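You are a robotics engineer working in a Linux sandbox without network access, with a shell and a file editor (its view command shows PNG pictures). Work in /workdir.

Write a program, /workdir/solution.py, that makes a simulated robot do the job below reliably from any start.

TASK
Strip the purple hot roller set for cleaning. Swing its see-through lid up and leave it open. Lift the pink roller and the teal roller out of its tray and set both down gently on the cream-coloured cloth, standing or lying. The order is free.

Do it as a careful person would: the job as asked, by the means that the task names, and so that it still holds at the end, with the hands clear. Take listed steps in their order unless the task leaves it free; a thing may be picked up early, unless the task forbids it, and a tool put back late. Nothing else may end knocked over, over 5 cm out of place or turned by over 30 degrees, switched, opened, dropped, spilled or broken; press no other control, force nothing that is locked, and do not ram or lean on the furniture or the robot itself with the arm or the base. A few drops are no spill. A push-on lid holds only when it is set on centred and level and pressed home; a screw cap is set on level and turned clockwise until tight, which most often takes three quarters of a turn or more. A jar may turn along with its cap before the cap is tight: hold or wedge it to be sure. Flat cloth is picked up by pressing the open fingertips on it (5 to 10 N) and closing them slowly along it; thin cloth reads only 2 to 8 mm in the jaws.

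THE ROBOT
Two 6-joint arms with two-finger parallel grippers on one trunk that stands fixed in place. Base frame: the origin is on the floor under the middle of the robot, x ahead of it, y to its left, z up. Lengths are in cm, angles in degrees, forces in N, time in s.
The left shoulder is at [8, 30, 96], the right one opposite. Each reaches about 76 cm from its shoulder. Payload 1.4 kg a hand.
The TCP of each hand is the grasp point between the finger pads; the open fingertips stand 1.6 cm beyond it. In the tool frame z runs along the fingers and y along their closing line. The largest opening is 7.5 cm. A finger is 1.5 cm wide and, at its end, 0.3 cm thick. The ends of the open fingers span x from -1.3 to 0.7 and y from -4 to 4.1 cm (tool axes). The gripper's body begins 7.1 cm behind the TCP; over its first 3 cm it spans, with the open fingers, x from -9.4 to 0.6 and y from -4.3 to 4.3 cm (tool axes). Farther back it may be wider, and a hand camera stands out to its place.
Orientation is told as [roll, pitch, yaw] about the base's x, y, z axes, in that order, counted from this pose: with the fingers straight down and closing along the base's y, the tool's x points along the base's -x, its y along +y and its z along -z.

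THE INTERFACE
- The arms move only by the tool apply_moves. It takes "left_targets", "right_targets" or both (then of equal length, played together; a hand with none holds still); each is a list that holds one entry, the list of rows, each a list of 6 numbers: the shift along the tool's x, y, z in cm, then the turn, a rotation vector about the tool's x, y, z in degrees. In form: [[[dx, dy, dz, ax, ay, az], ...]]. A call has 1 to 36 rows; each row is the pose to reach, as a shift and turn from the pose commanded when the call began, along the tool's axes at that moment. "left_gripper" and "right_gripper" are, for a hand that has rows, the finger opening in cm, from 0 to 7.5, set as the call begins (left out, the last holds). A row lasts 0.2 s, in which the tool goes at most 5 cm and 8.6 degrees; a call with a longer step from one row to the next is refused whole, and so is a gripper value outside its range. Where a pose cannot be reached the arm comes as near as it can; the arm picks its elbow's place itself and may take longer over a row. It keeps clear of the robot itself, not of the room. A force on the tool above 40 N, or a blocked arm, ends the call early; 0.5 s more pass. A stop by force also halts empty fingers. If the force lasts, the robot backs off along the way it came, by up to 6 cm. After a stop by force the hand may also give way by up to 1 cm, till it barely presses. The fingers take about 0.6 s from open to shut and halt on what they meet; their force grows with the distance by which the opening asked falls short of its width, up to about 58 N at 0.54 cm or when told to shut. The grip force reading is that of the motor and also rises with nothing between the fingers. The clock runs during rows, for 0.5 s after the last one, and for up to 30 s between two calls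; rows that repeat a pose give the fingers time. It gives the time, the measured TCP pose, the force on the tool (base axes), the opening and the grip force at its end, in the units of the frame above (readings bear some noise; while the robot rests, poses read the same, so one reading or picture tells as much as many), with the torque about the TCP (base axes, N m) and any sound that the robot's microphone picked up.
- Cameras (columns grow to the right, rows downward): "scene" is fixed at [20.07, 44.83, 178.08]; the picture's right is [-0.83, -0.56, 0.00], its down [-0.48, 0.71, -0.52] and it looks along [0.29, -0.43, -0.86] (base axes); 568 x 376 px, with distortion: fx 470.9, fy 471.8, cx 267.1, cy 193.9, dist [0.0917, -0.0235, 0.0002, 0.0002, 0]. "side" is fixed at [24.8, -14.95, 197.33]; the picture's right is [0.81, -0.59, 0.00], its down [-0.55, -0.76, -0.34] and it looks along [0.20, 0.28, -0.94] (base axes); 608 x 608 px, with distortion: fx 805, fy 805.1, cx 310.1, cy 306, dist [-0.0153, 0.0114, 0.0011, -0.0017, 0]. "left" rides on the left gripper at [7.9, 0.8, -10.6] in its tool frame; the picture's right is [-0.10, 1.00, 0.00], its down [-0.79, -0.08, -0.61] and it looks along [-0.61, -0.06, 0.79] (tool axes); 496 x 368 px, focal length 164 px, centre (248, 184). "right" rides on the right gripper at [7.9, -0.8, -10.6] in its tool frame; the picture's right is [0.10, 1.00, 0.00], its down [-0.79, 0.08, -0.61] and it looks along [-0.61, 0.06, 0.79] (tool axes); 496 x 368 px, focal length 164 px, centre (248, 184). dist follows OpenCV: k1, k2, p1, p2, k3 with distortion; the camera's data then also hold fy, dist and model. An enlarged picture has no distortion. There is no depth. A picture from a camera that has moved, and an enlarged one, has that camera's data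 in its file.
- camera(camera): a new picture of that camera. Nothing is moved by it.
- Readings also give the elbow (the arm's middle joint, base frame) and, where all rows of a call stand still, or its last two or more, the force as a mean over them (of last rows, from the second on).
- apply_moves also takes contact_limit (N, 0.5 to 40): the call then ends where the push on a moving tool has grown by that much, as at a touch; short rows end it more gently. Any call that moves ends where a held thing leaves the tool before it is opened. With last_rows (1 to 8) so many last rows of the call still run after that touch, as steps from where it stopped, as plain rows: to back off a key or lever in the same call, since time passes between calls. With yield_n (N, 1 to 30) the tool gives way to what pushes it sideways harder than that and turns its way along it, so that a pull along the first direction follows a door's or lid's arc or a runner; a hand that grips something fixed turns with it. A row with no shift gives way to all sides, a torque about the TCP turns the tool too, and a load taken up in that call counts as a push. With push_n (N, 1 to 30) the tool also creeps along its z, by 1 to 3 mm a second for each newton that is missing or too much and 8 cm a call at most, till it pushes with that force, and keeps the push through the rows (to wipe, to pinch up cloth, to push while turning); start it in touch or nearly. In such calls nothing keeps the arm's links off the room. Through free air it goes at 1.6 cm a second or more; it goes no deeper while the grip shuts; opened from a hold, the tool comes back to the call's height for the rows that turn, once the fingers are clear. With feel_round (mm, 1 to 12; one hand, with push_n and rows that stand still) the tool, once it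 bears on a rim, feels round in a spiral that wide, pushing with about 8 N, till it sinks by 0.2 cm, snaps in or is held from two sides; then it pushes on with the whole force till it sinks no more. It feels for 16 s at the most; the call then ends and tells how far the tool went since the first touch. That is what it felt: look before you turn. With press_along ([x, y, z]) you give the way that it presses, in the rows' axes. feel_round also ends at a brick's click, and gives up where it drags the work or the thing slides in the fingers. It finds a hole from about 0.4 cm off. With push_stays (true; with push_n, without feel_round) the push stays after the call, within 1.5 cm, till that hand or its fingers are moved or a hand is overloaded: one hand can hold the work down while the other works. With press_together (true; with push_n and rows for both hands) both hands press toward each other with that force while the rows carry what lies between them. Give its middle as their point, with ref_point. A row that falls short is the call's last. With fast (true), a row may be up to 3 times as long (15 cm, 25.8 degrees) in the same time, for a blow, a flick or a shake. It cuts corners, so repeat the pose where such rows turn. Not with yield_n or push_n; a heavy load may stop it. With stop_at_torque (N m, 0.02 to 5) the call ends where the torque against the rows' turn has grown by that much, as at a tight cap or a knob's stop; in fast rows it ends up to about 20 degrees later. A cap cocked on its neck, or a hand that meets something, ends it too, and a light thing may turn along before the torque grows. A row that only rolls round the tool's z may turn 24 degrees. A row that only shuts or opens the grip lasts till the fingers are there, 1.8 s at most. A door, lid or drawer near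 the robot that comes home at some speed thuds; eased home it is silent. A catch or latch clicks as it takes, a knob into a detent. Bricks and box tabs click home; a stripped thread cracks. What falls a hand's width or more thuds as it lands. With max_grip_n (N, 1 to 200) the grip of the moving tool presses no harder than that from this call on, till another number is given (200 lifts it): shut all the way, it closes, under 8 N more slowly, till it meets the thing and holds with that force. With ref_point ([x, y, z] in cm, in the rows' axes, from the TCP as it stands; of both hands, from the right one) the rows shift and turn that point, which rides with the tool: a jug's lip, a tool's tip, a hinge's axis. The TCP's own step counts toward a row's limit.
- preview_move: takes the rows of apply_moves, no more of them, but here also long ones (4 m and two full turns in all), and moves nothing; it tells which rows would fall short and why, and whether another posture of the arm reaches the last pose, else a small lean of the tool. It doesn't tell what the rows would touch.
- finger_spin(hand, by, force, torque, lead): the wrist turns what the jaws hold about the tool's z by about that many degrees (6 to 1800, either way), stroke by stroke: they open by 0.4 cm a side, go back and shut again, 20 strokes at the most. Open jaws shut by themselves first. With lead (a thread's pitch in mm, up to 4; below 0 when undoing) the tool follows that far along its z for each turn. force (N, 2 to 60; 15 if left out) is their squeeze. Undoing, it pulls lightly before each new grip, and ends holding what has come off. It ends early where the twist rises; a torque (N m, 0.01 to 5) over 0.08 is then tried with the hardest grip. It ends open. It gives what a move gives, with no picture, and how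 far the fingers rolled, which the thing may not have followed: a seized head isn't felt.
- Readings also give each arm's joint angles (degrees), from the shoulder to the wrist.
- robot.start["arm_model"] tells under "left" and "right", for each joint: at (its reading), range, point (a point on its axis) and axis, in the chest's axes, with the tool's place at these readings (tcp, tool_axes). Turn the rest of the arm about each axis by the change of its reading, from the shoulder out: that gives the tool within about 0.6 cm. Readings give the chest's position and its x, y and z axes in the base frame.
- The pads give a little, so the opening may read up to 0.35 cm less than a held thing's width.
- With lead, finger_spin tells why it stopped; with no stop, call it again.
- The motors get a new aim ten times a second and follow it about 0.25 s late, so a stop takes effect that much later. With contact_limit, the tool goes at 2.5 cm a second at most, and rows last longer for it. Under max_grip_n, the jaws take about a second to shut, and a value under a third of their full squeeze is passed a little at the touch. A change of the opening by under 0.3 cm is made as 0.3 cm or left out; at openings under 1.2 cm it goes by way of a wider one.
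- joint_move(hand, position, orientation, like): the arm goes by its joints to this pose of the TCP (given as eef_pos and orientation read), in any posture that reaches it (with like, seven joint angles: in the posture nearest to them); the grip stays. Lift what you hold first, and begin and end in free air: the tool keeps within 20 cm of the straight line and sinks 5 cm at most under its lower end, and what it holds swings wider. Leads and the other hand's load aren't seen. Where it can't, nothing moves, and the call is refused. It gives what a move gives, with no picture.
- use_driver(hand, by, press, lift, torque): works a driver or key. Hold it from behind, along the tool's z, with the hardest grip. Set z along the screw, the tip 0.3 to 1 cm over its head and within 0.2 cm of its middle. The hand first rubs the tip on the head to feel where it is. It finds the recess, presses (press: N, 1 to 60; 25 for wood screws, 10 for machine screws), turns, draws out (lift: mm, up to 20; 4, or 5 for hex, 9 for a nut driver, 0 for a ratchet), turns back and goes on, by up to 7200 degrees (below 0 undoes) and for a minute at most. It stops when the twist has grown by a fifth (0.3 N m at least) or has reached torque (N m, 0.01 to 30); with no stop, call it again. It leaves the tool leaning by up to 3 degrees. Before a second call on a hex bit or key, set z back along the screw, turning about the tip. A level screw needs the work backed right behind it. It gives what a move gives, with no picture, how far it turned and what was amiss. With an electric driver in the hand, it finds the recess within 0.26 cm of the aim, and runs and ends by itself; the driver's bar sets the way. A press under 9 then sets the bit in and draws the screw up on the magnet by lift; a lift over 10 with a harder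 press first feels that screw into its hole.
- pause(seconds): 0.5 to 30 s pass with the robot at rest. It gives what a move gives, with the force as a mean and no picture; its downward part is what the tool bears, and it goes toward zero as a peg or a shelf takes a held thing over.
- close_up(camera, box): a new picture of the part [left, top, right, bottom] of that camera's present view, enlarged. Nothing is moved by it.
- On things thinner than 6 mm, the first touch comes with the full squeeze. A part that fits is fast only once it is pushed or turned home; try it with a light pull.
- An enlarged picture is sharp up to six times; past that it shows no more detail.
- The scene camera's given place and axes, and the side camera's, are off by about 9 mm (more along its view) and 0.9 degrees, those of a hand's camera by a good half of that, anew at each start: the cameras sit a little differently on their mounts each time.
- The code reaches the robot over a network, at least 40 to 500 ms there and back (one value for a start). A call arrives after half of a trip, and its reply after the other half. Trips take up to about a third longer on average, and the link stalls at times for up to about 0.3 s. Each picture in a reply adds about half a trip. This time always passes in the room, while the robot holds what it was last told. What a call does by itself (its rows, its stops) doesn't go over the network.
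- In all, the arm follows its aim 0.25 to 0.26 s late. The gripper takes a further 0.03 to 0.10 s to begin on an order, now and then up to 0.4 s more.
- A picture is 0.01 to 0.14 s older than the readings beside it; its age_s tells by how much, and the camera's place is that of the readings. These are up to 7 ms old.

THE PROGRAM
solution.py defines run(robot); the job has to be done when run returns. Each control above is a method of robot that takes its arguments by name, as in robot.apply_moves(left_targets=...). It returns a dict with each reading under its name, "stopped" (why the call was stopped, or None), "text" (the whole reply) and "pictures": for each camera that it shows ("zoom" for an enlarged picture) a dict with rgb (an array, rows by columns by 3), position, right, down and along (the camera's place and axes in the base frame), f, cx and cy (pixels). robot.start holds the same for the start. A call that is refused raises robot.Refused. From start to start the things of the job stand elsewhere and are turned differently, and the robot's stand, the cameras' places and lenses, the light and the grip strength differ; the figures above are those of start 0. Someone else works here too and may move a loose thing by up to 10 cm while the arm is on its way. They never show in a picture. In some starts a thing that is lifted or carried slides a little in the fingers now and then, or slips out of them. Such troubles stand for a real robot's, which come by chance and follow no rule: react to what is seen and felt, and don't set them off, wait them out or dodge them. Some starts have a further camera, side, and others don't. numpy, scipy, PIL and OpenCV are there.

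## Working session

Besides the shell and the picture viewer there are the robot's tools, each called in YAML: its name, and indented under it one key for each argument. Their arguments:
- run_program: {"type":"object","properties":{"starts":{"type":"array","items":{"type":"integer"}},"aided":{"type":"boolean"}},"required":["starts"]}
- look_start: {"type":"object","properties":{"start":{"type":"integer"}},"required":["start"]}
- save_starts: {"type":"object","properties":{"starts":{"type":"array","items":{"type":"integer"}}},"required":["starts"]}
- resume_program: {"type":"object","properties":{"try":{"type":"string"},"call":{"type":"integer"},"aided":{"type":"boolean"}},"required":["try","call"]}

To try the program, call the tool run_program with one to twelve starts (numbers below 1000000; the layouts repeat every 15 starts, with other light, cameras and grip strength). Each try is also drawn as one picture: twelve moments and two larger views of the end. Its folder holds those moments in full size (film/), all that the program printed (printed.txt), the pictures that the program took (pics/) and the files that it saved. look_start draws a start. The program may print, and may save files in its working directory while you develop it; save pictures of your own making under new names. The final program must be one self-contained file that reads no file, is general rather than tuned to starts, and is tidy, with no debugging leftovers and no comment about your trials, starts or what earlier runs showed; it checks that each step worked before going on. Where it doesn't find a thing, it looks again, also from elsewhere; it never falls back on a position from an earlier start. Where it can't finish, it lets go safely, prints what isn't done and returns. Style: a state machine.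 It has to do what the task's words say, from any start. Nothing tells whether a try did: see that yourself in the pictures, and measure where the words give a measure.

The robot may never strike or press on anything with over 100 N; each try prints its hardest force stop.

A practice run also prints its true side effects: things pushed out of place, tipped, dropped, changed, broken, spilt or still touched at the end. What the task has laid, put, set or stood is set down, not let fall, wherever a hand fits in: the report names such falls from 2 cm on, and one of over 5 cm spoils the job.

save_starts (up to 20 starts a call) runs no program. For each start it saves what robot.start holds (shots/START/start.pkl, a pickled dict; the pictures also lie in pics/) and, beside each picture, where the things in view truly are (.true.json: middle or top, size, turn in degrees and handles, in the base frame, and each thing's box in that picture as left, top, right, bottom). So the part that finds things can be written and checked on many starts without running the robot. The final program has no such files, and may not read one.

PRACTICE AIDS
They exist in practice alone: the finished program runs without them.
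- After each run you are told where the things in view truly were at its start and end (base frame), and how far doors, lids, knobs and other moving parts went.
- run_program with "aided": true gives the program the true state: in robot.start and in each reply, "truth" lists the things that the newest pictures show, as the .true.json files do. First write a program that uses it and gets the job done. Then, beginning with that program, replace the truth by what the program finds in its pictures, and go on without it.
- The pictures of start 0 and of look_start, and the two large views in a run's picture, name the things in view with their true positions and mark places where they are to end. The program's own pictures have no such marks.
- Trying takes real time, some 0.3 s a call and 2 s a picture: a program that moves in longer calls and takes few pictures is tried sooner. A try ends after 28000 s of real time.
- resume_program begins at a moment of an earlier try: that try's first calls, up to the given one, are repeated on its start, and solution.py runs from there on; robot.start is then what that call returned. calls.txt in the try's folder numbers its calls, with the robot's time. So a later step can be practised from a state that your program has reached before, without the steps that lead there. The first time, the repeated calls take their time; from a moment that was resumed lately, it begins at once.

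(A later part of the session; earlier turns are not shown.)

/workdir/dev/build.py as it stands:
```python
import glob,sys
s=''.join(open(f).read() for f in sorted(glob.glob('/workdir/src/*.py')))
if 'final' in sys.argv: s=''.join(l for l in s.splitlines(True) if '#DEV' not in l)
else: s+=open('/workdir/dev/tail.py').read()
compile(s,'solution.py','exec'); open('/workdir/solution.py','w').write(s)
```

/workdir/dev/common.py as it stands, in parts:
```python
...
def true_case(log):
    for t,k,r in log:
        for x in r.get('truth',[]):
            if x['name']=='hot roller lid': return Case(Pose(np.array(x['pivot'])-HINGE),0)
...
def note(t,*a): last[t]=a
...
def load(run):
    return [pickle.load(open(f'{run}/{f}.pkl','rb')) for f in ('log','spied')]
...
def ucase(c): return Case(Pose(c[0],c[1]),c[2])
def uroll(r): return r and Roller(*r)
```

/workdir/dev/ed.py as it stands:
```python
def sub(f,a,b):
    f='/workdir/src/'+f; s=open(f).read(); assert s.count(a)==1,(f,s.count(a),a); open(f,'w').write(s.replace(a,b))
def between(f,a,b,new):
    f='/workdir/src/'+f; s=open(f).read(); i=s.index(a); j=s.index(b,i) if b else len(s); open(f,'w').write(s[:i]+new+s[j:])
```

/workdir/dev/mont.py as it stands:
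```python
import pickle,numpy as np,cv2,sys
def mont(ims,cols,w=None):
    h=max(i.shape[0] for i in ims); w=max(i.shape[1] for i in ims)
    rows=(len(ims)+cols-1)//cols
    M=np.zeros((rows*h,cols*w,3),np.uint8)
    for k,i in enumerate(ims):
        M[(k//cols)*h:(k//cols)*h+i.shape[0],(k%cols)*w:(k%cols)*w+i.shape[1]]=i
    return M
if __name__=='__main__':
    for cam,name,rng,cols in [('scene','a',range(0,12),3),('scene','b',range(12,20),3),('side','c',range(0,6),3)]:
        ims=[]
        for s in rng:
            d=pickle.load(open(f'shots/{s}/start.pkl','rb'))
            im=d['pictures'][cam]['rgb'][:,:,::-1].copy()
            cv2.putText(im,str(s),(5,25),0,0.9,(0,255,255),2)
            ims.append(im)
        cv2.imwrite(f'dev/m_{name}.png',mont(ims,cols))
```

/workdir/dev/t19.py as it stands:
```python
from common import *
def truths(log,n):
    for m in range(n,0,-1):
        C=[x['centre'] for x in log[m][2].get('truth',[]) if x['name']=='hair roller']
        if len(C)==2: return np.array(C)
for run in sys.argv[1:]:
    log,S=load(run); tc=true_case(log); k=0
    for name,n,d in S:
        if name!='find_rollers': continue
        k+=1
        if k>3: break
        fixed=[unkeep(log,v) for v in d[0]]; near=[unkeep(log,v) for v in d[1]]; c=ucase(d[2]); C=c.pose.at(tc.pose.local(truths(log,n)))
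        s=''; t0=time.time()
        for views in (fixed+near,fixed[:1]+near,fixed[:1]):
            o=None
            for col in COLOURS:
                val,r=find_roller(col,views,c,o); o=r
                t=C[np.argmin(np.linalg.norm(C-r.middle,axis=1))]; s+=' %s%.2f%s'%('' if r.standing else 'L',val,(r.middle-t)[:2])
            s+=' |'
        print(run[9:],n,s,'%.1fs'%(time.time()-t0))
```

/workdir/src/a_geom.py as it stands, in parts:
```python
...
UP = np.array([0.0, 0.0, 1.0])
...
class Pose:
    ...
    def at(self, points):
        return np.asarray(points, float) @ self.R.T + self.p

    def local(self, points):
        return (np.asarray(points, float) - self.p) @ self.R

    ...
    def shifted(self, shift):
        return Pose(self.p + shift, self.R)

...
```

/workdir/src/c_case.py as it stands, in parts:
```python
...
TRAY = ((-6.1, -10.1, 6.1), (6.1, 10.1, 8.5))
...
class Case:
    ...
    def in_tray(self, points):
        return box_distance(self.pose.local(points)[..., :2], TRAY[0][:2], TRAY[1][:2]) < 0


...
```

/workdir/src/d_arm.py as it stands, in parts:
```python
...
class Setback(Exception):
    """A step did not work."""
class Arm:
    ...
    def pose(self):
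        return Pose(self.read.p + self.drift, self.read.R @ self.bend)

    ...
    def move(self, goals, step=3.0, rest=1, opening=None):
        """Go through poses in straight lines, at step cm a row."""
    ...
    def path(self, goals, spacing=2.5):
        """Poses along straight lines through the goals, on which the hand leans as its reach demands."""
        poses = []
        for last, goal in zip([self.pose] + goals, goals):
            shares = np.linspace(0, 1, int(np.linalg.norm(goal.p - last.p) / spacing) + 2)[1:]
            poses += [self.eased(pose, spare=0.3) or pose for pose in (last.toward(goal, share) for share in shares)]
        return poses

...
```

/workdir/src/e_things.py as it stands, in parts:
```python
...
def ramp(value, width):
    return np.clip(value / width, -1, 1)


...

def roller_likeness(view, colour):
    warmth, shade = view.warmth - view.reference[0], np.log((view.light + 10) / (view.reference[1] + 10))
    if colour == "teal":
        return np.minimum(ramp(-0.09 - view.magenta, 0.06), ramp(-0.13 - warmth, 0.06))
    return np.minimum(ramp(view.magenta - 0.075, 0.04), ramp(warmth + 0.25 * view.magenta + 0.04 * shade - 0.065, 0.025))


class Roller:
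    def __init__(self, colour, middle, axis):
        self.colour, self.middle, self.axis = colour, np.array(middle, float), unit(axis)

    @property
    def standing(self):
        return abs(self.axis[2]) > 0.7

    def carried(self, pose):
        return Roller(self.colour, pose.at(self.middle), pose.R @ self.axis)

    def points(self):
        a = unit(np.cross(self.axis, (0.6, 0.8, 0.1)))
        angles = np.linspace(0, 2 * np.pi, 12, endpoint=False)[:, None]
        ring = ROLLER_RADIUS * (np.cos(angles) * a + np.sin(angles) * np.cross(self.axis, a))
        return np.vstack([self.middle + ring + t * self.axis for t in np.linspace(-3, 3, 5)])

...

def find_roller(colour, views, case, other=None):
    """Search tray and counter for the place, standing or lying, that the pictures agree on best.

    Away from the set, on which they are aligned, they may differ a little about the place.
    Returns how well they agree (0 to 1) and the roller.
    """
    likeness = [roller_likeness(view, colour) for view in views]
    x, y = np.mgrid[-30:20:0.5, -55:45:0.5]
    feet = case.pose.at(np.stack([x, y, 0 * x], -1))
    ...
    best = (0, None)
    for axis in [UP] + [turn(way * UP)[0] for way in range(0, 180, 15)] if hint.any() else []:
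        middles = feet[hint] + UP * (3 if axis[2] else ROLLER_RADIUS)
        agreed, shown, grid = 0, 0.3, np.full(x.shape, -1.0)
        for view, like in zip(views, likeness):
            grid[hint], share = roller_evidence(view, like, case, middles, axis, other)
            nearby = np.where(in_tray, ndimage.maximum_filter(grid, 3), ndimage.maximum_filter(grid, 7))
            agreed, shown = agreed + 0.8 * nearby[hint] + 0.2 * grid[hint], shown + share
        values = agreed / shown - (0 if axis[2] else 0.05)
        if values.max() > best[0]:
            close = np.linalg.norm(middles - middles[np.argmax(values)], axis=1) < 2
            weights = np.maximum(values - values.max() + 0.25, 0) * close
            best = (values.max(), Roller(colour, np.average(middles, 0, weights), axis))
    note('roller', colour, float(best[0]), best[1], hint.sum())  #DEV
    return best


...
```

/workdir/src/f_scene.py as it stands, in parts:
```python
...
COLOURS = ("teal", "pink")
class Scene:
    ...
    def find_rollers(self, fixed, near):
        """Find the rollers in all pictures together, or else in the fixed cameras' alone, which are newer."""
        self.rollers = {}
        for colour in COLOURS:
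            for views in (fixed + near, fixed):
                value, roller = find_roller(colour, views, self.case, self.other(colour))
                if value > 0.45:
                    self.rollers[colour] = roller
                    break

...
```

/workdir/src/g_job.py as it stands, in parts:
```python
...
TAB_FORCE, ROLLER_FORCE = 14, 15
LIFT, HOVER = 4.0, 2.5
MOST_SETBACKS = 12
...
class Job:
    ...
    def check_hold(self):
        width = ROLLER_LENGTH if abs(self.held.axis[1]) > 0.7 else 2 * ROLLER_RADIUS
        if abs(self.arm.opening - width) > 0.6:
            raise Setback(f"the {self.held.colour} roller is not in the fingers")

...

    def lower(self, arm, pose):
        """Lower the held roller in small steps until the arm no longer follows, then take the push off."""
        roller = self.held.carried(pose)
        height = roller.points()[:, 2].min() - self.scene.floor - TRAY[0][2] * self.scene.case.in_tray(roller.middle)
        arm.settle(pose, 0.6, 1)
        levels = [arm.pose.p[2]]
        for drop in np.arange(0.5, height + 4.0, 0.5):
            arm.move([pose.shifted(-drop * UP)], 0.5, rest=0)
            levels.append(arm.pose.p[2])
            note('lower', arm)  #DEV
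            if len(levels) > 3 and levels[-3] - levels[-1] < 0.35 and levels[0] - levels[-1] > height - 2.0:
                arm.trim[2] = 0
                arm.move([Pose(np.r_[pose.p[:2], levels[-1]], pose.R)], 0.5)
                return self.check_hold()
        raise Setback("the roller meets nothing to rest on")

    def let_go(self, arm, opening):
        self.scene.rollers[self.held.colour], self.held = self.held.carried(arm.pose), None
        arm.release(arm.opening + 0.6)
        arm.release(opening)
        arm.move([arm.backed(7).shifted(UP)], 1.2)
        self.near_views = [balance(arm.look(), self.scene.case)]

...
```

View /workdir/dev/v.png

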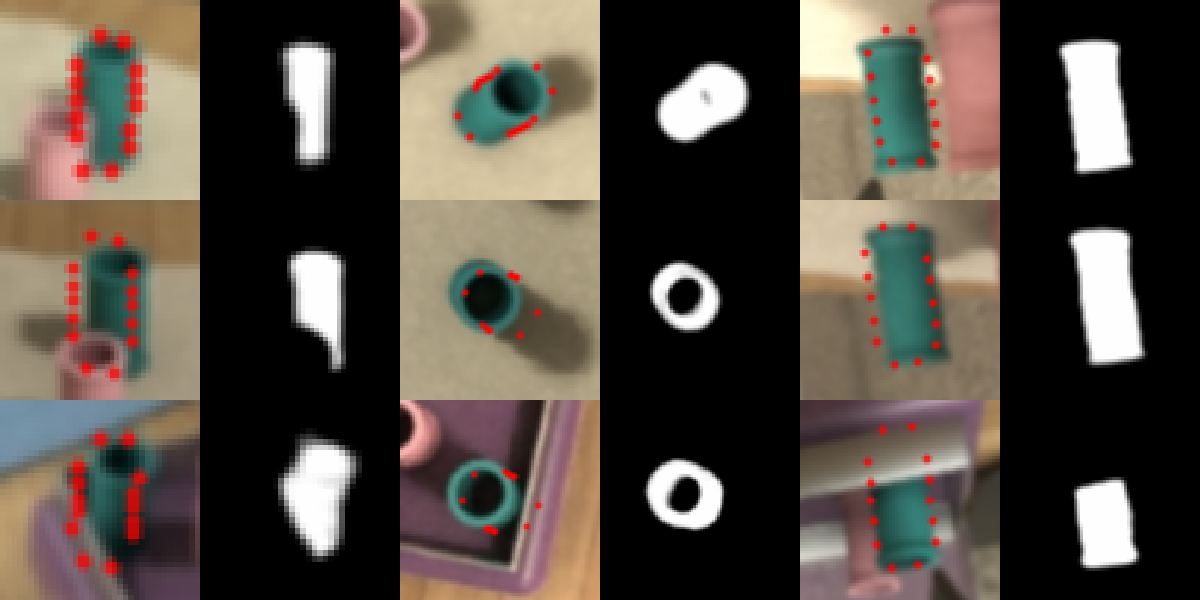

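```bash
cd /workdir && python3 - <<'E'
import sys; sys.path.insert(0,'/workdir/dev')
from ed import *
between('e_things.py','def roller_likeness','class Roller','''def roller_likeness(view, colour):
    """1 where a pixel has this roller's colour or lies in its bore, 0 where the other may hide it, else -1."""
    warmth, shade = view.warmth - view.reference[0], np.log((view.light + 10) / (view.reference[1] + 10))
    teal = np.minimum(ramp(-0.09 - view.magenta, 0.06), ramp(-0.13 - warmth, 0.06))
    pink = np.minimum(ramp(view.magenta - 0.075, 0.04),
                      ramp(warmth + 0.25 * view.magenta + 0.04 * shade - 0.065, 0.025))
    own, other = (teal, pink) if colour == "teal" else (pink, teal)
    bore = ndimage.binary_fill_holes(own > 0.5) & (own <= 0.5)
    return np.where(bore, 1.0, np.where(other > 0, 0.0, own))


''')
sub('e_things.py','def find_roller(colour, views, case, other=None):','def find_roller(colour, views, case, other=None, last=None):')
between('e_things.py','        values = agreed / shown',"    note('roller'",'''        values = agreed / shown
        close = np.linalg.norm(middles - middles[np.argmax(values)], axis=1) < 2
        roller = Roller(colour, np.average(middles, 0, np.maximum(values - values.max() + 0.25, 0) * close), axis)
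        unmoved = last is not None and np.linalg.norm(last.middle - roller.middle) < 2 and abs(last.axis @ axis) > 0.9
        best = max(best, (values.max() - 0.08 * (not roller.standing) + 0.15 * unmoved, roller), key=lambda b: b[0])
''')
sub('f_scene.py','''        self.rollers = {}
        for colour in COLOURS:
            for views in (fixed + near, fixed):
                value, roller = find_roller(colour, views, self.case, self.other(colour))
''','''        for colour in COLOURS:
            last = self.rollers.pop(colour, None)
            for views in (fixed + near, fixed):
                value, roller = find_roller(colour, views, self.case, self.other(colour), last)
''')
E
python3 dev/t19.py runs/013*; python3 dev/build.py
```

```text
start12 28  0.79[ 0.29 -0.21] 0.83[ 0.12 -0.18] | 0.73[ 0.55 -0.53] 0.80[ 0.32 -0.27] | L0.67[ 1.85 -3.1 ] 0.77[ 0.28 -0.34] | 1.6s
start12 63  0.76[ 0.18 -0.58] 0.66[ 0.18 -0.28] | 0.69[ 0.17 -0.76] 0.53[ 0.35 -0.41] | 0.47[ 0.15 -0.48] 0.75[ 0.25 -0.36] | 1.9s
start12 101  0.69[ 0.14 -0.52] 0.82[ 0.19 -0.43] | 0.60[ 0.19 -0.96] 0.82[ 0.35 -0.84] | 0.32[ 0.08 -0.65] 0.68[ 0.34 -0.83] | 2.2s
start3 27  0.77[0.04 0.17] 0.91[0.07 0.12] | 0.67[0.02 0.24] 0.94[0.09 0.22] | 0.54[0.01 0.49] 0.77[0.06 0.23] | 1.5s
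start3 44  0.78[0.04 0.24] 0.94[0.18 0.18] | 0.71[0.01 0.43] 0.90[0.16 0.26] | 0.53[0.05 0.57] 0.77[0.13 0.37] | 2.3s
start3 61  0.79[0.07 0.25] 0.90[0.23 0.23] | 0.72[0.1 0.4] 0.90[0.26 0.29] | 0.54[0.03 0.46] 0.77[0.11 0.26] | 2.1s
start4 27  0.77[-0.16 -0.08] 0.90[0.06 0.01] | 0.68[-0.18 -0.2 ] 0.85[ 0.16 -0.05] | 0.77[-0.04 -0.29] 0.77[ 0.16 -0.78] | 1.9s
start4 62  0.78[-0.19 -0.43] 0.54[ 0.08 -0.27] | 0.70[-0.28 -0.53] L0.62[-1.44  6.02] | 0.48[-0.27  0.35] 0.77[ 0.16 -0.78] | 2.1s
start4 93  0.66[ 0.09 -0.32] 0.86[0.08 0.2 ] | 0.57[-0.01  0.59] 0.86[-0.04  0.75] | L0.45[-0.41 -4.02] 0.76[-0.17  0.09] | 2.8s
```

run_program:
  starts: [3,0,2,5,6,7]
  aided: true

```text
start 3: the program ran to its end; ended at 219 s after 103 calls; force stops 0; side effects: none; picture: runs/014_start3/film.png
truly, at the start (base frame, cm): hot roller lid middle [62.9, 11.0, 100.7], turned to -0.0 degrees (shut 0.0, open 95.0); hair roller middle [64.2, 15.1, 99.1], turned 84.0 degrees; cotton handkerchief middle [53.7, -17.7, 90.1], its own corners [[67.9, -31.5, 90.1], [67.7, -5.5, 90.2], [41.2, -5.0, 90.1], [41.4, -31.0, 90.5]], 100% lying open; hair roller middle [59.1, 17.4, 99.1], turned -152.0 degrees; blue washcloth middle [56.8, 40.1, 90.3], its own corners [[71.2, 30.2, 90.3], [67.1, 53.7, 90.3], [43.2, 49.8, 90.3], [47.4, 26.2, 90.4]], 100% lying open; hot roller set power switch middle [55.1, 4.5, 92.8], turned to -24.0 degrees (shut -24.0, open 24.0); folding counter side top drawer middle [58.6, -10.8, 74.2], slid to 0.0 (shut 0.0, open 36.0); hot roller set middle [63.0, 11.0, 94.2], turned -90.0 degrees; folding counter cupboard right door middle [41.8, 35.9, 47.5], turned to 0.0 degrees (shut 0.0, open 105.0)
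truly, at the end (base frame, cm): hot roller lid middle [74.4, 11.0, 102.9], turned to 91.9 degrees (shut 0.0, open 95.0); hair roller middle [49.7, -17.1, 93.1], turned 69.0 degrees; cotton handkerchief middle [53.6, -18.0, 90.1], its own corners [[67.9, -31.5, 90.1], [67.4, -5.6, 90.2], [41.1, -5.5, 90.1], [41.5, -31.1, 90.5]], 100% lying open; hair roller middle [55.5, -12.1, 93.1], turned 177.0 degrees; blue washcloth middle [56.8, 40.1, 90.3], its own corners [[71.2, 30.2, 90.3], [67.1, 53.7, 90.3], [43.2, 49.8, 90.3], [47.4, 26.2, 90.4]], 100% lying open; spin dryer power switch middle [65.1, 54.5, 110.6], turned to -24.0 degrees (shut -24.0, open 24.0); catch cup middle [50.0, 77.0, 94.3], turned 90.0 degrees
truly, parts that move: hot roller lid turns from 0 (shut) to 95 (open) degrees: -0 at the start, -0 to 91.9 on the way, 91.9 at the end; hot roller set power switch turns from -24 (shut) to 24 (open) degrees: -24 at the start, -24 to -24 on the way, -24 at the end; folding counter side top drawer slides from 0 (shut) to 360 (open) mm: 0 at the start, 0 to 0 on the way, 0 at the end; folding counter cupboard right door turns from 0 (shut) to 105 (open) degrees: 0 at the start, 0 to 0 on the way, 0 at the end; spin dryer power switch turns from -24 (shut) to 24 (open) degrees: -24 at the start, -24 to -24 on the way, -24 at the end; counter scale tare button slides from 0 (shut) to 2 (open) mm: -0 at the start, -0 to -0 on the way, -0 at the end; steam iron heat dial turns from 0 (shut) to 270 (open) degrees: 0 at the start, 0 to 0 on the way, 0 at the end; folding counter side second drawer slides from 0 (shut) to 360 (open) mm: 0 at the start, 0 to 0 on the way, 0 at the end
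PICK: the teal roller is not where it was
Done: the lid stands open and both rollers rest on the cloth.

start 0: the program ran to its end; ended at 149 s after 85 calls; force stops 0; side effects: none; picture: runs/014_start0/film.png
truly, at the start (base frame, cm): hot roller lid middle [57.9, 11.0, 100.7], turned to -0.0 degrees (shut 0.0, open 95.0); hair roller middle [54.6, 10.5, 99.1], turned -91.0 degrees; cotton handkerchief middle [48.7, -17.7, 90.1], its own corners [[62.9, -31.5, 90.1], [62.7, -5.5, 90.2], [36.2, -5.0, 90.1], [36.4, -31.0, 90.5]], 100% lying open; hair roller middle [59.9, 7.1, 99.1], turned 47.0 degrees; blue washcloth middle [51.8, 40.1, 90.3], its own corners [[66.2, 30.2, 90.3], [62.1, 53.7, 90.3], [38.2, 49.8, 90.3], [42.4, 26.2, 90.4]], 100% lying open; hot roller set power switch middle [50.1, 4.5, 92.8], turned to -24.0 degrees (shut -24.0, open 24.0); hot roller set middle [58.0, 11.0, 94.2], turned -90.0 degrees; spin dryer power switch middle [60.1, 54.5, 110.6], turned to -24.0 degrees (shut -24.0, open 24.0); counter scale tare button middle [72.4, 26.5, 91.9], slid to -0.0 (shut 0.0, open 0.2)
truly, at the end (base frame, cm): hot roller lid middle [69.5, 11.0, 102.9], turned to 92.0 degrees (shut 0.0, open 95.0); hair roller middle [46.4, -19.9, 93.1], turned -123.0 degrees; cotton handkerchief middle [48.7, -17.7, 90.1], its own corners [[62.8, -31.5, 90.1], [62.7, -5.5, 90.2], [36.2, -5.0, 90.1], [36.4, -31.0, 90.5]], 100% lying open; hair roller middle [51.6, -13.0, 93.1], turned -9.0 degrees; blue washcloth middle [51.8, 40.1, 90.3], its own corners [[66.2, 30.2, 90.3], [62.1, 53.7, 90.3], [38.2, 49.8, 90.3], [42.4, 26.2, 90.4]], 100% lying open; spin dryer power switch middle [60.1, 54.5, 110.6], turned to -24.0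 degrees (shut -24.0, open 24.0); catch cup middle [45.0, 77.0, 94.3], turned 90.0 degrees
truly, parts that move: hot roller lid turns from 0 (shut) to 95 (open) degrees: -0 at the start, -0 to 92 on the way, 92 at the end; hot roller set power switch turns from -24 (shut) to 24 (open) degrees: -24 at the start, -24 to -24 on the way, -24 at the end; spin dryer power switch turns from -24 (shut) to 24 (open) degrees: -24 at the start, -24 to -24 on the way, -24 at the end; counter scale tare button slides from 0 (shut) to 2 (open) mm: -0 at the start, -0 to -0 on the way, -0 at the end; folding counter side top drawer slides from 0 (shut) to 360 (open) mm: 0 at the start, 0 to 0 on the way, 0 at the end; steam iron heat dial turns from 0 (shut) to 270 (open) degrees: 0 at the start, 0 to 0 on the way, 0 at the end; folding counter side second drawer slides from 0 (shut) to 360 (open) mm: 0 at the start, 0 to 0 on the way, 0 at the end
Done: the lid stands open and both rollers rest on the cloth.

start 2: the program ran to its end; ended at 141 s after 83 calls; force stops 0; side effects: none; picture: runs/014_start2/film.png
truly, at the start (base frame, cm): hot roller lid middle [57.9, 11.0, 100.7], turned to -0.0 degrees (shut 0.0, open 95.0); hair roller middle [60.4, 18.9, 99.1], turned 75.0 degrees; cotton handkerchief middle [48.7, -17.7, 90.1], its own corners [[62.9, -31.5, 90.1], [62.7, -5.5, 90.2], [36.2, -5.0, 90.1], [36.4, -31.0, 90.5]], 100% lying open; hair roller middle [55.2, 7.2, 99.1], turned 123.0 degrees; blue washcloth middle [51.8, 40.1, 90.3], its own corners [[66.2, 30.2, 90.3], [62.1, 53.7, 90.3], [38.2, 49.8, 90.3], [42.4, 26.2, 90.4]], 100% lying open; hot roller set power switch middle [50.1, 4.5, 92.8], turned to -24.0 degrees (shut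 -24.0, open 24.0); hot roller set middle [58.0, 11.0, 94.2], turned -90.0 degrees; spin dryer power switch middle [60.1, 54.5, 110.6], turned to -24.0 degrees (shut -24.0, open 24.0); counter scale tare button middle [72.4, 26.5, 91.9], slid to -0.0 (shut 0.0, open 0.2)
truly, at the end (base frame, cm): hot roller lid middle [69.1, 11.0, 103.1], turned to 89.2 degrees (shut 0.0, open 95.0); hair roller middle [50.5, -13.6, 93.1], turned 28.0 degrees; cotton handkerchief middle [48.7, -17.7, 90.1], its own corners [[62.9, -31.5, 90.1], [62.7, -5.5, 90.2], [36.2, -5.0, 90.1], [36.4, -31.0, 90.5]], 100% lying open; hair roller middle [44.7, -20.7, 93.1], turned 95.0 degrees; blue washcloth middle [51.8, 40.1, 90.3], its own corners [[66.2, 30.2, 90.3], [62.1, 53.7, 90.3], [38.2, 49.8, 90.3], [42.4, 26.2, 90.4]], 100% lying open; spin dryer power switch middle [60.1, 54.5, 110.6], turned to -24.0 degrees (shut -24.0, open 24.0); catch cup middle [45.0, 77.0, 94.3], turned 90.0 degrees
truly, parts that move: hot roller lid turns from 0 (shut) to 95 (open) degrees: -0 at the start, -0 to 89.2 on the way, 89.2 at the end; hot roller set power switch turns from -24 (shut) to 24 (open) degrees: -24 at the start, -24 to -24 on the way, -24 at the end; spin dryer power switch turns from -24 (shut) to 24 (open) degrees: -24 at the start, -24 to -24 on the way, -24 at the end; counter scale tare button slides from 0 (shut) to 2 (open) mm: -0 at the start, -0 to -0 on the way, -0 at the end; folding counter side top drawer slides from 0 (shut) to 360 (open) mm: 0 at the start, 0 to 0 on the way, 0 at the end; steam iron heat dial turns from 0 (shut) to 270 (open) degrees: 0 at the start, 0 to 0 on the way, 0 at the end; folding counter side second drawer slides from 0 (shut) to 360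 (open) mm: 0 at the start, 0 to 0 on the way, 0 at the end
Done: the lid stands open and both rollers rest on the cloth.

start 5: the program ran to its end; ended at 158 s after 103 calls; force stops 0; side effects: none; picture: runs/014_start5/film.png
truly, at the start (base frame, cm): hot roller lid middle [57.9, 11.0, 100.7], turned to -0.0 degrees (shut 0.0, open 95.0); hair roller middle [60.4, 14.5, 99.1], turned 104.0 degrees; cotton handkerchief middle [48.7, -17.7, 90.1], its own corners [[62.9, -31.5, 90.1], [62.7, -5.5, 90.2], [36.2, -5.0, 90.1], [36.4, -31.0, 90.5]], 100% lying open; hair roller middle [61.1, 5.8, 99.1], turned -24.0 degrees; blue washcloth middle [51.8, 40.1, 90.3], its own corners [[66.2, 30.2, 90.3], [62.1, 53.7, 90.3], [38.2, 49.8, 90.3], [42.4, 26.2, 90.4]], 100% lying open; hot roller set power switch middle [50.1, 4.5, 92.8], turned to -24.0 degrees (shut -24.0, open 24.0); hot roller set middle [58.0, 11.0, 94.2], turned -90.0 degrees; spin dryer power switch middle [60.1, 54.5, 110.6], turned to -24.0 degrees (shut -24.0, open 24.0); counter scale tare button middle [72.4, 26.5, 91.9], slid to -0.0 (shut 0.0, open 0.2)
truly, at the end (base frame, cm): hot roller lid middle [69.7, 11.0, 102.7], turned to 93.7 degrees (shut 0.0, open 95.0); hair roller middle [47.5, -21.7, 93.1], turned 60.0 degrees; cotton handkerchief middle [48.5, -17.9, 90.1], its own corners [[62.4, -31.8, 90.1], [62.6, -5.8, 90.2], [36.2, -5.0, 90.1], [36.2, -31.0, 90.5]], 100% lying open; hair roller middle [45.9, -13.7, 93.1], turned -55.0 degrees; blue washcloth middle [51.8, 40.1, 90.3], its own corners [[66.2, 30.2, 90.3], [62.1, 53.7, 90.3], [38.2, 49.8, 90.3], [42.4, 26.2, 90.4]], 100% lying open; spin dryer power switch middle [60.1, 54.5, 110.6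], turned to -24.0 degrees (shut -24.0, open 24.0); catch cup middle [45.0, 77.0, 94.3], turned 90.0 degrees
truly, parts that move: hot roller lid turns from 0 (shut) to 95 (open) degrees: -0 at the start, -0 to 93.7 on the way, 93.7 at the end; hot roller set power switch turns from -24 (shut) to 24 (open) degrees: -24 at the start, -24 to -24 on the way, -24 at the end; spin dryer power switch turns from -24 (shut) to 24 (open) degrees: -24 at the start, -24 to -24 on the way, -24 at the end; counter scale tare button slides from 0 (shut) to 2 (open) mm: -0 at the start, -0 to -0 on the way, -0 at the end; folding counter side top drawer slides from 0 (shut) to 360 (open) mm: 0 at the start, 0 to 0 on the way, 0 at the end; steam iron heat dial turns from 0 (shut) to 270 (open) degrees: 0 at the start, 0 to 0 on the way, 0 at the end; folding counter side second drawer slides from 0 (shut) to 360 (open) mm: 0 at the start, 0 to 0 on the way, 0 at the end
SET_DOWN: the roller meets nothing to rest on
Done: the lid stands open and both rollers rest on the cloth.

start 6: the program ran to its end; ended at 146 s after 87 calls; force stops 0; side effects: none; picture: runs/014_start6/film.png
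truly, at the start (base frame, cm): hot roller lid middle [57.9, 11.0, 100.7], turned to -0.0 degrees (shut 0.0, open 95.0); hair roller middle [59.3, 15.2, 99.1], turned 117.0 degrees; cotton handkerchief middle [48.7, -17.7, 90.1], its own corners [[62.9, -31.5, 90.1], [62.7, -5.5, 90.2], [36.2, -5.0, 90.1], [36.4, -31.0, 90.5]], 100% lying open; hair roller middle [61.3, 4.4, 99.1], turned -36.0 degrees; blue washcloth middle [51.8, 40.1, 90.3], its own corners [[66.2, 30.2, 90.3], [62.1, 53.7, 90.3], [38.2, 49.8, 90.3], [42.4, 26.2, 90.4]], 100% lying open; hot roller set power switch middle [50.1, 4.5, 92.8], turned to -24.0 degrees (shut -24.0, open 24.0); hot roller set middle [58.0, 11.0, 94.2], turned -90.0 degrees; spin dryer power switch middle [60.1, 54.5, 110.6], turned to -24.0 degrees (shut -24.0, open 24.0); counter scale tare button middle [72.4, 26.5, 91.9], slid to -0.0 (shut 0.0, open 0.2)
truly, at the end (base frame, cm): hot roller lid middle [69.6, 11.0, 102.8], turned to 93.4 degrees (shut 0.0, open 95.0); hair roller middle [45.0, -20.1, 93.1], turned 86.0 degrees; cotton handkerchief middle [48.7, -17.7, 90.1], its own corners [[62.9, -31.5, 90.1], [62.7, -5.5, 90.2], [36.2, -5.0, 90.1], [36.4, -31.0, 90.5]], 100% lying open; hair roller middle [49.0, -12.1, 93.1], turned -99.0 degrees; blue washcloth middle [51.8, 40.1, 90.3], its own corners [[66.2, 30.2, 90.3], [62.1, 53.7, 90.3], [38.2, 49.8, 90.3], [42.4, 26.2, 90.4]], 100% lying open; spin dryer power switch middle [60.1, 54.5, 110.6], turned to -24.0 degrees (shut -24.0, open 24.0); catch cup middle [45.0, 77.0, 94.3], turned 90.0 degrees
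truly, parts that move: hot roller lid turns from 0 (shut) to 95 (open) degrees: -0 at the start, -0 to 93.4 on the way, 93.4 at the end; hot roller set power switch turns from -24 (shut) to 24 (open) degrees: -24 at the start, -24 to -24 on the way, -24 at the end; spin dryer power switch turns from -24 (shut) to 24 (open) degrees: -24 at the start, -24 to -24 on the way, -24 at the end; counter scale tare button slides from 0 (shut) to 2 (open) mm: -0 at the start, -0 to -0 on the way, -0 at the end; folding counter side top drawer slides from 0 (shut) to 360 (open) mm: 0 at the start, 0 to 0 on the way, 0 at the end; steam iron heat dial turns from 0 (shut) to 270 (open) degrees: 0 at the start, 0 to 0 on the way, 0 at the end; folding counter side second drawer slides from 0 (shut) to 360 (open) mm: 0 at the start, 0 to 0 on the way, 0 at the end
Done: the lid stands open and both rollers rest on the cloth.

start 7: the program ran to its end; ended at 163 s after 111 calls; force stops 0; side effects: none; picture: runs/014_start7/film.png
truly, at the start (base frame, cm): hot roller lid middle [57.9, 16.0, 100.7], turned to -0.0 degrees (shut 0.0, open 95.0); hair roller middle [56.6, 17.5, 99.1], turned -54.0 degrees; cotton handkerchief middle [48.7, -12.7, 90.1], its own corners [[62.9, -26.5, 90.1], [62.7, -0.5, 90.2], [36.2, 0.0, 90.1], [36.4, -26.0, 90.5]], 100% lying open; hair roller middle [56.2, 23.8, 99.1], turned 0.0 degrees; blue washcloth middle [51.8, 45.1, 90.3], its own corners [[66.2, 35.2, 90.3], [62.1, 58.7, 90.3], [38.2, 54.8, 90.3], [42.4, 31.2, 90.4]], 100% lying open; spin dryer power switch middle [60.1, 59.5, 110.6], turned to -24.0 degrees (shut -24.0, open 24.0); folding counter side top drawer middle [53.6, -5.8, 74.2], slid to 0.0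 (shut 0.0, open 36.0); catch cup middle [45.0, 82.0, 94.3], turned 90.0 degrees; steam iron middle [75.0, -15.0, 97.6], turned -90.0 degrees; steam iron heat dial middle [75.0, -16.5, 97.9], turned to 0.0 degrees (shut 0.0, open 270.0)
truly, at the end (base frame, cm): hot roller lid middle [69.5, 16.0, 102.8], turned to 92.5 degrees (shut 0.0, open 95.0); hair roller middle [46.8, -20.2, 91.6], turned -148.0 degrees; cotton handkerchief middle [48.5, -12.9, 90.1], its own corners [[62.4, -26.8, 90.1], [62.7, -0.8, 90.2], [36.2, 0.0, 90.1], [36.3, -26.0, 90.5]], 100% lying open; hair roller middle [45.4, -12.0, 93.1], turned -24.0 degrees; blue washcloth middle [51.8, 45.1, 90.3], its own corners [[66.2, 35.2, 90.3], [62.1, 58.7, 90.3], [38.2, 54.8, 90.3], [42.4, 31.2, 90.4]], 100% lying open; spin dryer power switch middle [60.1, 59.5, 110.6], turned to -24.0 degrees (shut -24.0, open 24.0); catch cup middle [45.0, 82.0, 94.3], turned 90.0 degrees
truly, parts that move: hot roller lid turns from 0 (shut) to 95 (open) degrees: -0 at the start, -0 to 92.5 on the way, 92.5 at the end; spin dryer power switch turns from -24 (shut) to 24 (open) degrees: -24 at the start, -24 to -24 on the way, -24 at the end; folding counter side top drawer slides from 0 (shut) to 360 (open) mm: 0 at the start, 0 to 0 on the way, 0 at the end; steam iron heat dial turns from 0 (shut) to 270 (open) degrees: 0 at the start, 0 to 0 on the way, 0 at the end; hot roller set power switch turns from -24 (shut) to 24 (open) degrees: -24 at the start, -24 to -24 on the way, -24 at the end; counter scale tare button slides from 0 (shut) to 2 (open) mm: -0 at the start, -0 to -0 on the way, -0 at the end; folding counter side second drawer slides from 0 (shut) to 360 (open) mm: 0 at the start, 0 to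 0 on the way, 0 at the end
SET_DOWN: the roller meets nothing to rest on
Done: the lid stands open and both rollers rest on the cloth.
```

```bash
cd /workdir && for s in 5 7; do grep -e lower -e spot -e setback -e held runs/014_start$s/notes.txt | sed -E 's/ w[0-9.]+//' | cut -c1-185 | head -38 | tail -36; echo; done | cut -d' ' -f2- | awk 'NR<=26 || (NR>37 && NR<=68)'
```

```text
held l p[ 60.8   14.6  106.26] o[ -0. -49. -16.] lag[-0.07  0.11  0.25] F[-3.  2. -1.] [1.4  0.   0.91] [-0.75 -0.   -0.66] -> [1.22 0.02 0.95] [-0.73 -0.01 -0.68] 1.00
spot -0.05 pose[ 45.25 -22.13  95.42] o[  0. -48. -53.]
held l p[ 45.15 -21.99  98.99] o[ -0. -48. -53.] lag[-0.1   0.13  0.57] F[-8.  9. -2.] [1.22 0.02 0.95] [-0.73 -0.01 -0.68] -> [ 1.19 -0.01  1.  ] [-0.74 -0.02 -0.67] 0.96
lower l p[ 45.21 -22.11  96.18] o[ -0. -47. -53.] lag[-0.04  0.01 -0.78] F[  7. -11.   2.]
lower l p[ 45.33 -22.22  96.11] o[ -0. -48. -53.] lag[ 0.08 -0.1  -0.35] F[  8. -10.   3.]
lower l p[ 45.41 -22.38  96.06] o[ -0. -49. -53.] lag[ 0.16 -0.26  0.1 ] F[ 6. -8.  3.]
lower l p[ 45.55 -22.56  96.02] o[ -0. -49. -53.] lag[ 0.3  -0.44  0.56] F[ 7. -8.  4.]
lower l p[ 45.6 -22.6  96. ] o[ -0. -50. -53.] lag[ 0.35 -0.48  1.04] F[ 4. -6.  3.]
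lower l p[ 45.64 -22.74  96.05] o[ -0. -51. -53.] lag[ 0.39 -0.62  1.59] F[  9. -10.   5.]
lower l p[ 45.72 -22.8   96.  ] o[ -0. -51. -53.] lag[ 0.47 -0.68  2.04] F[  8. -10.   6.]
lower l p[ 45.8  -22.95  95.95] o[ -0. -52. -53.] lag[ 0.55 -0.83  2.49] F[ 3. -4.  5.]
lower l p[ 46.01 -23.11  95.96] o[ -0. -53. -53.] lag[ 0.76 -0.99  3.  ] F[ 5. -6.  5.]
lower l p[ 46.12 -23.22  95.92] o[ -0. -53. -53.] lag[ 0.87 -1.1   3.46] F[ 6. -7.  5.]
lower l p[ 46.27 -23.34  95.85] o[ -0. -55. -53.] lag[ 1.02 -1.22  3.89] F[-3.  2.  4.]
lower l p[ 46.28 -23.52  95.83] o[ -0. -55. -53.] lag[ 1.03 -1.4   4.37] F[ 1. -3.  5.]
setback the roller meets nothing to rest on
held l p[ 46.33 -23.46  98.74] o[  0. -55. -53.] lag[0.05 0.06 0.41] F[-5.  6. -2.] [ 1.19 -0.01  1.  ] [-0.74 -0.02 -0.67] -> [ 1.21 -0.02  0.93] [-0.81 -0.02 -0.59] 1.00
spot -0.06 pose[ 47.19 -21.99  95.41] o[  0. -54. -52.]
held l p[ 47.08 -22.27  97.52] o[  0. -53. -52.] lag[-0.11 -0.28 -0.89] F[ 3. -6.  0.] [ 1.21 -0.02  0.93] [-0.81 -0.02 -0.59] -> [ 1.22 -0.01  0.94] [-0.83 -0.02 -0.56] 1.00
lower l p[ 47.   -22.13  96.79] o[  0. -53. -52.] lag[-0.19 -0.14 -1.12] F[ 6. -8.  1.]
lower l p[ 46.99 -22.04  96.3 ] o[  0. -53. -52.] lag[-0.2  -0.05 -1.11] F[ 7. -8.  2.]
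lower l p[ 47.05 -22.15  96.19] o[  0. -53. -52.] lag[-0.14 -0.16 -0.72] F[ 5. -8.  2.]
lower l p[ 47.04 -22.18  96.16] o[  0. -54. -52.] lag[-0.15 -0.19 -0.25] F[ 6. -8.  2.]
held l p[ 61.22   5.84 105.82] o[ -0. -53. -15.] lag[-0.15 -0.02  0.45] F[-8.  3. -4.] [0.93 0.   0.79] [-0.79 -0.   -0.61] -> [0.77 0.01 0.93] [-0.78  0.01 -0.62] 1.00
spot -0.04 pose[ 45.07 -13.85  95.06] o[  0. -51. -48.]
held l p[ 45.06 -13.84  97.28] o[ -0. -50. -48.] lag[-0.01  0.01 -0.78] F[ 4. -4.  1.] [0.77 0.01 0.93] [-0.78  0.01 -0.62] -> [ 0.77 -0.01  0.94] [-0.78  0.01 -0.62] 1.00
lower l p[ 47.98 -17.05  95.49] o[  0. -49. -48.] lag[ 0.28 -0.13  0.3 ] F[ 6. -6.  2.]
lower l p[ 48.06 -17.22  95.47] o[  0. -50. -48.] lag[ 0.36 -0.3   0.78] F[ 2. -1.  3.]
lower l p[ 48.23 -17.35  95.46] o[  0. -50. -48.] lag[ 0.53 -0.43  1.27] F[ 3. -3.  2.]
lower l p[ 48.44 -17.53  95.5 ] o[  0. -51. -48.] lag[ 0.74 -0.61  1.81] F[  9. -10.   5.]
lower l p[ 48.6  -17.76  95.42] o[  0. -52. -48.] lag[ 0.9  -0.84  2.23] F[ 6. -6.  5.]
lower l p[ 48.66 -17.84  95.41] o[  0. -53. -48.] lag[ 0.96 -0.92  2.72] F[ 4. -6.  5.]
lower l p[ 48.83 -18.05  95.38] o[  0. -54. -48.] lag[ 1.13 -1.13  3.19] F[ 5. -6.  5.]
lower l p[ 48.95 -18.04  95.35] o[  0. -54. -48.] lag[ 1.25 -1.12  3.66] F[ 2. -2.  6.]
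lower l p[ 49.04 -18.26  95.32] o[  0. -55. -48.] lag[ 1.34 -1.34  4.13] F[ 5. -5.  6.]
lower l p[ 49.23 -18.44  95.32] o[  0. -56. -48.] lag[ 1.53 -1.52  4.63] F[ 4. -4.  6.]
setback the roller meets nothing to rest on
held l p[ 49.26 -18.4   98.33] o[  0. -56. -48.] lag[0.03 0.04 0.51] F[-0.  0.  1.] [1.18 0.02 1.09] [-0.74 -0.01 -0.68] -> [1.25 0.03 0.91] [-0.73 -0.01 -0.69] 0.96
spot -0.08 pose[ 45.85 -17.08  95.03] o[  0. -45. -50.]
held l p[ 46.11 -17.    98.6 ] o[ -0. -46. -50.] lag[0.26 0.08 0.57] F[ 1. -0.  1.] [1.25 0.03 0.91] [-0.73 -0.01 -0.69] -> [1.28 0.05 0.81] [-0.73 -0.01 -0.68] 0.89
lower l p[ 46.05 -16.9   95.81] o[ -0. -44. -50.] lag[ 0.2   0.18 -0.77] F[ 6. -7.  1.]
lower l p[ 46.16 -17.04  95.77] o[  0. -45. -50.] lag[ 0.31  0.04 -0.31] F[ 8. -9.  3.]
lower l p[ 46.2  -17.14  95.67] o[ -0. -45. -50.] lag[ 0.35 -0.06  0.09] F[ 7. -7.  3.]
lower l p[ 46.22 -17.21  95.66] o[ -0. -46. -50.] lag[ 0.37 -0.13  0.58] F[ 10. -10.   4.]
lower l p[ 46.4  -17.34  95.63] o[  0. -47. -50.] lag[ 0.55 -0.26  1.05] F[  8. -10.   5.]
lower l p[ 46.39 -17.35  95.59] o[ -0. -47. -50.] lag[ 0.54 -0.27  1.51] F[ 7. -7.  5.]
lower l p[ 46.47 -17.45  95.53] o[ -0. -48. -50.] lag[ 0.62 -0.37  1.95] F[ 2. -2.  5.]
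lower l p[ 46.58 -17.57  95.54] o[ -0. -48. -50.] lag[ 0.73 -0.49  2.46] F[ 8. -9.  6.]
lower l p[ 46.76 -17.82  95.5 ] o[  0. -49. -50.] lag[ 0.91 -0.74  2.92] F[ 5. -4.  7.]
lower l p[ 46.89 -17.95  95.52] o[  0. -50. -50.] lag[ 1.04 -0.87  3.44] F[ 5. -5.  6.]
lower l p[ 47.15 -18.2   95.44] o[  0. -51. -50.] lag[ 1.3  -1.12  3.86] F[ 4. -4.  6.]
lower l p[ 47.38 -18.4   95.38] o[  0. -52. -50.] lag[ 1.53 -1.32  4.3 ] F[ 4. -5.  7.]
held l p[ 57.    24.87 104.91] o[  1. -49. -31.] lag[-0.11  0.06  0.08] F[-4. -0. -2.] [0.84 0.   0.4 ] [-0.75  0.01 -0.66] -> [1.04 0.02 0.17] [-0.76 -0.   -0.66] 1.00
spot -0.05 pose[ 46.02 -11.31  94.38] o[  0. -48. -46.]
held l p[ 45.98 -11.24  96.51] o[ -0. -47. -46.] lag[-0.04  0.06 -0.87] F[ 4. -3.  0.] [1.04 0.02 0.17] [-0.76 -0.   -0.66] -> [0.99 0.04 0.21] [-0.75  0.03 -0.66] 1.00
lower l p[ 46.04 -11.31  96.29] o[ -0. -47. -46.] lag[ 0.02 -0.01 -0.59] F[ 5. -5.  1.]
lower l p[ 46.01 -11.26  95.78] o[ -0. -47. -46.] lag[-0.01  0.04 -0.6 ] F[ 4. -4.  0.]
```

```bash
cd /workdir && grep -e ' roller ' -e spot -e setback runs/014_start7/notes.txt | cut -c1-150; ls runs/014_start7/film; python3 - <<'E'
import sys; sys.path.insert(0,'dev')
from common import *
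log,S=load('runs/014_start7')
prev=None
for n,(t,k,r) in enumerate(log):
    R=[(x['centre'],x['tilt']) for x in r.get('truth',[]) if x['name']=='hair roller' and x['centre'][1]<0]
    if R and R!=prev and n>40: print(n,t,r.get('left_width'),R); prev=R
E
```

```text
28 roller teal 0.78 teal[56.29 25.1  99.37] ax[0. 0. 1.] 640
28 roller pink 0.74 pink[58.67 13.18 99.37] ax[0. 0. 1.] 1043
38 spot -0.04 pose[ 47.7  -16.92  95.09] o[  0. -48. -48.]
55 setback the roller meets nothing to rest on
57 spot -0.08 pose[ 45.85 -17.08  95.03] o[  0. -45. -50.]
82 roller teal 0.91 teal[56.55 24.07 99.37] ax[0. 0. 1.] 387
82 roller pink 0.80 pink[ 47.28 -19.37  92.02] ax[ 0.5  -0.87  0.  ] 651
92 spot -0.05 pose[ 46.02 -11.31  94.38] o[  0. -48. -46.]
111 roller teal 0.84 teal[ 45.9  -11.36  93.47] ax[0. 0. 1.] 533
111 roller pink 1.01 pink[ 46.63 -18.37  92.02] ax[ 0.26 -0.97  0.  ] 627
00_0s.png
01_18s.png
02_31s.png
03_44s.png
04_65s.png
05_74s.png
06_90s.png
07_101s.png
08_116s.png
09_143s.png
10_153s.png
11_163s.png
41 camera None [([47.6, -17.9, 96.7], 0)]
43 apply_moves 3.1 [([47.5, -17.8, 93.2], 2)]
44 apply_moves 3.1 [([47.6, -17.9, 93.1], 1)]
45 apply_moves 3.1 [([47.8, -18.2, 93.1], 1)]
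46 apply_moves 3.1 [([47.8, -18.2, 93.0], 0)]
47 apply_moves 3.1 [([48.0, -18.4, 93.0], 1)]
48 apply_moves 3.1 [([48.1, -18.5, 93.0], 2)]
49 apply_moves 3.07 [([48.3, -18.8, 93.0], 1)]
50 apply_moves 3.07 [([48.5, -18.9, 93.0], 1)]
51 apply_moves 3.07 [([48.6, -19.0, 93.0], 1)]
52 apply_moves 3.07 [([48.8, -19.3, 93.0], 1)]
54 apply_moves 3.07 [([49.0, -19.5, 93.0], 1)]
55 apply_moves 3.07 [([49.2, -19.7, 93.0], 1)]
56 apply_moves 3.07 [([49.2, -19.6, 95.8], 1)]
58 apply_moves 3.07 [([45.9, -17.9, 96.2], 10)]
62 apply_moves 3.07 [([45.8, -17.7, 93.4], 13)]
63 apply_moves 3.07 [([45.8, -17.7, 93.3], 12)]
64 apply_moves 3.07 [([45.9, -17.9, 93.3], 11)]
65 apply_moves 3.07 [([46.0, -18.0, 93.2], 11)]
66 apply_moves 3.07 [([46.1, -18.1, 93.2], 10)]
67 apply_moves 3.07 [([46.2, -18.2, 93.2], 9)]
69 apply_moves 3.07 [([46.3, -18.4, 93.2], 8)]
70 apply_moves 3.1 [([46.4, -18.5, 93.2], 10)]
71 apply_moves 3.07 [([46.6, -18.6, 93.3], 13)]
72 apply_moves 3.07 [([46.7, -18.7, 93.3], 15)]
73 apply_moves 3.04 [([46.9, -18.9, 93.3], 19)]
74 apply_moves 3.04 [([47.0, -19.0, 93.4], 22)]
75 apply_moves 3.04 [([45.6, -17.3, 93.8], 29)]
76 apply_moves 3.63 [([45.4, -17.5, 93.4], 29)]
77 apply_moves 6.01 [([46.8, -20.2, 91.6], 90)]
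93 apply_moves 2.94 [([46.8, -20.2, 91.6], 90), ([45.2, -12.2, 99.8], 2)]
94 apply_moves 2.94 [([46.8, -20.2, 91.6], 90), ([45.2, -12.1, 95.0], 2)]
98 apply_moves 2.94 [([46.8, -20.2, 91.6], 90), ([45.2, -12.2, 94.8], 1)]
99 apply_moves 2.94 [([46.8, -20.2, 91.6], 90), ([45.2, -12.1, 94.3], 1)]
100 apply_moves 2.94 [([46.8, -20.2, 91.6], 90), ([45.2, -12.1, 93.9], 1)]
101 apply_moves 2.94 [([46.8, -20.2, 91.6], 90), ([45.1, -12.1, 93.4], 1)]
102 apply_moves 2.94 [([46.8, -20.2, 91.6], 90), ([45.2, -12.1, 93.1], 1)]
103 apply_moves 2.94 [([46.8, -20.2, 91.6], 90), ([45.4, -12.4, 93.1], 1)]
104 apply_moves 2.94 [([46.8, -20.2, 91.6], 90), ([45.4, -12.3, 93.1], 1)]
105 apply_moves 3.56 [([46.8, -20.2, 91.6], 90), ([45.4, -12.0, 93.1], 0)]
```

```bash
cd /workdir && python3 - <<'E'
import sys; sys.path.insert(0,'/workdir/dev')
from ed import *
between('g_job.py','    def lower(self','    def let_go','''    def lower(self, arm, pose):
        """Lower the held roller from this pose, at last in small steps, until the soft arm no longer follows."""
        roller = self.held.carried(pose)
        height = roller.points()[:, 2].min() - self.scene.floor - TRAY[0][2] * self.scene.case.in_tray(roller.middle)
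        levels = []
        for above in np.arange(2.0, -3.1, -0.5):
            arm.move([pose.shifted((above - height) * UP)], 0.4, rest=0)
            levels.append(arm.pose.p[2] - pose.p[2] + height)
            note('lower', arm, levels[-1])  #DEV
            if len(levels) > 2 and levels[-3] - levels[-1] < 0.35 and levels[-1] < 2.2:
                return self.check_hold()
        raise Setback("the roller meets nothing to rest on")

''')
sub('g_job.py','LIFT, HOVER = 4.0, 2.5','LIFT, HOVER = 4.0, 4.0')
sub('g_job.py','arm.move([pose.shifted((above - height) * UP)], 0.4, rest=0)','arm.move([pose.shifted((above - height) * UP)], 0.5, rest=0)')
E
cat > dev/t21.py <<'E'
from common import *
for run in sys.argv[1:]:
    log,S=load(run); o=[]
    for name,n,d in S:
        if name=='refine_roller' and d[3][3]>2:
            r0,r1=uroll(d[1]),uroll(d[5]); T=[x for x in log[n][2].get('truth',[]) if x['name']=='hair roller']
            tc=true_case(log); m=tc.pose.at(ucase(d[2]).pose.local(r1.middle))
            t=min(T,key=lambda x:np.linalg.norm(x['centre']-m),default=None)
            tl=lambda r:np.degrees(np.arccos(abs(r.axis[2])))
            if t: o.append('%d>%d/%d(%.1f) dz%.1f'%(tl(r0),tl(r1),t['tilt'],d[6] or 0,(m-t['centre'])[2]))
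    print(run[9:],*o,sep='  ')
E
python3 dev/t21.py runs/013* runs/014*; grep -e sight -e setback -e ' roller ' runs/014_start3/notes.txt | cut -c1-150 | head -12
```

```text
start12  2>1/3(1.0) dz0.3  3>1/1(1.0) dz-0.0  0>1/1(1.0) dz0.2  4>14/3(0.8) dz0.5  14>12/2(0.8) dz0.3
start3  0>9/1(0.8) dz0.1  7>1/4(1.0) dz-0.2  0>1/4(1.0) dz0.2  0>0/1(1.0) dz0.1  2>3/5(1.0) dz0.4
start4  0>1/0(1.0) dz-0.0  4>4/3(1.0) dz-0.0  0>3/1(1.0) dz0.6  1>1/3(1.0) dz1.4
start0  0>1/3(1.0) dz0.0  0>3/4(1.0) dz0.5  0>1/1(1.0) dz0.2  0>1/3(1.0) dz0.7
start2  0>0/0(1.0) dz0.1  0>0/1(1.0) dz0.6  0>1/2(0.7) dz0.3  1>3/4(1.0) dz1.0
start3  0>2/1(1.0) dz0.1  0>2/3(1.0) dz0.3  0>1/2(1.0) dz0.1  0>2/5(1.0) dz-0.7
start5  0>1/1(1.0) dz0.2  1>1/1(1.0) dz1.1  7>1/1(1.0) dz0.9  1>2/2(1.0) dz0.9  0>1/1(1.0) dz-0.1  1>1/3(1.0) dz0.2
start6  0>0/0(1.0) dz0.1  0>1/0(1.0) dz0.5  2>4/3(1.0) dz-0.0  1>0/1(1.0) dz-0.0
start7  0>1/0(1.0) dz0.2  1>1/0(0.9) dz0.6  8>9/1(1.0) dz0.7  0>1/10(0.9) dz0.6  0>0/1(1.0) dz0.1  2>2/2(1.0) dz0.4
27 roller teal 0.76 teal[ 60.82  17.33 101.51] ax[0. 0. 1.] 481
27 roller pink 0.91 pink[ 65.76  14.97 101.51] ax[0. 0. 1.] 483
29 sight teal [ 61.29  17.12 101.4 ] [ 1.07 -0.27  0.  ] [ 0.46 -0.21 -0.11] 1.00
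31 sight teal [ 61.29  17.12 101.4 ] [0. 0. 0.] [0. 0. 0.] 0.00
31 setback the teal roller is not where it was
41 roller teal 0.84 teal[ 63.03   8.96 101.51] ax[0. 0. 1.] 713
41 roller pink 0.97 pink[ 65.8   14.92 101.51] ax[0. 0. 1.] 796
43 sight pink [ 65.57  14.95 101.48] [0. 0. 0.] [-0.23  0.03 -0.03] 1.00
45 sight pink [ 65.56  15.01 101.5 ] [0. 0. 0.] [-0.01  0.05  0.01] 1.00
48 sight pink [ 65.41  15.28 101.48] [-0.3  0.2  0. ] [-0.15  0.27 -0.02] 0.97
72 roller teal 0.89 teal[ 63.04   8.99 101.51] ax[0. 0. 1.] 167
72 roller pink 1.04 pink[ 50.89 -16.95  95.61] ax[0. 0. 1.] 935
```

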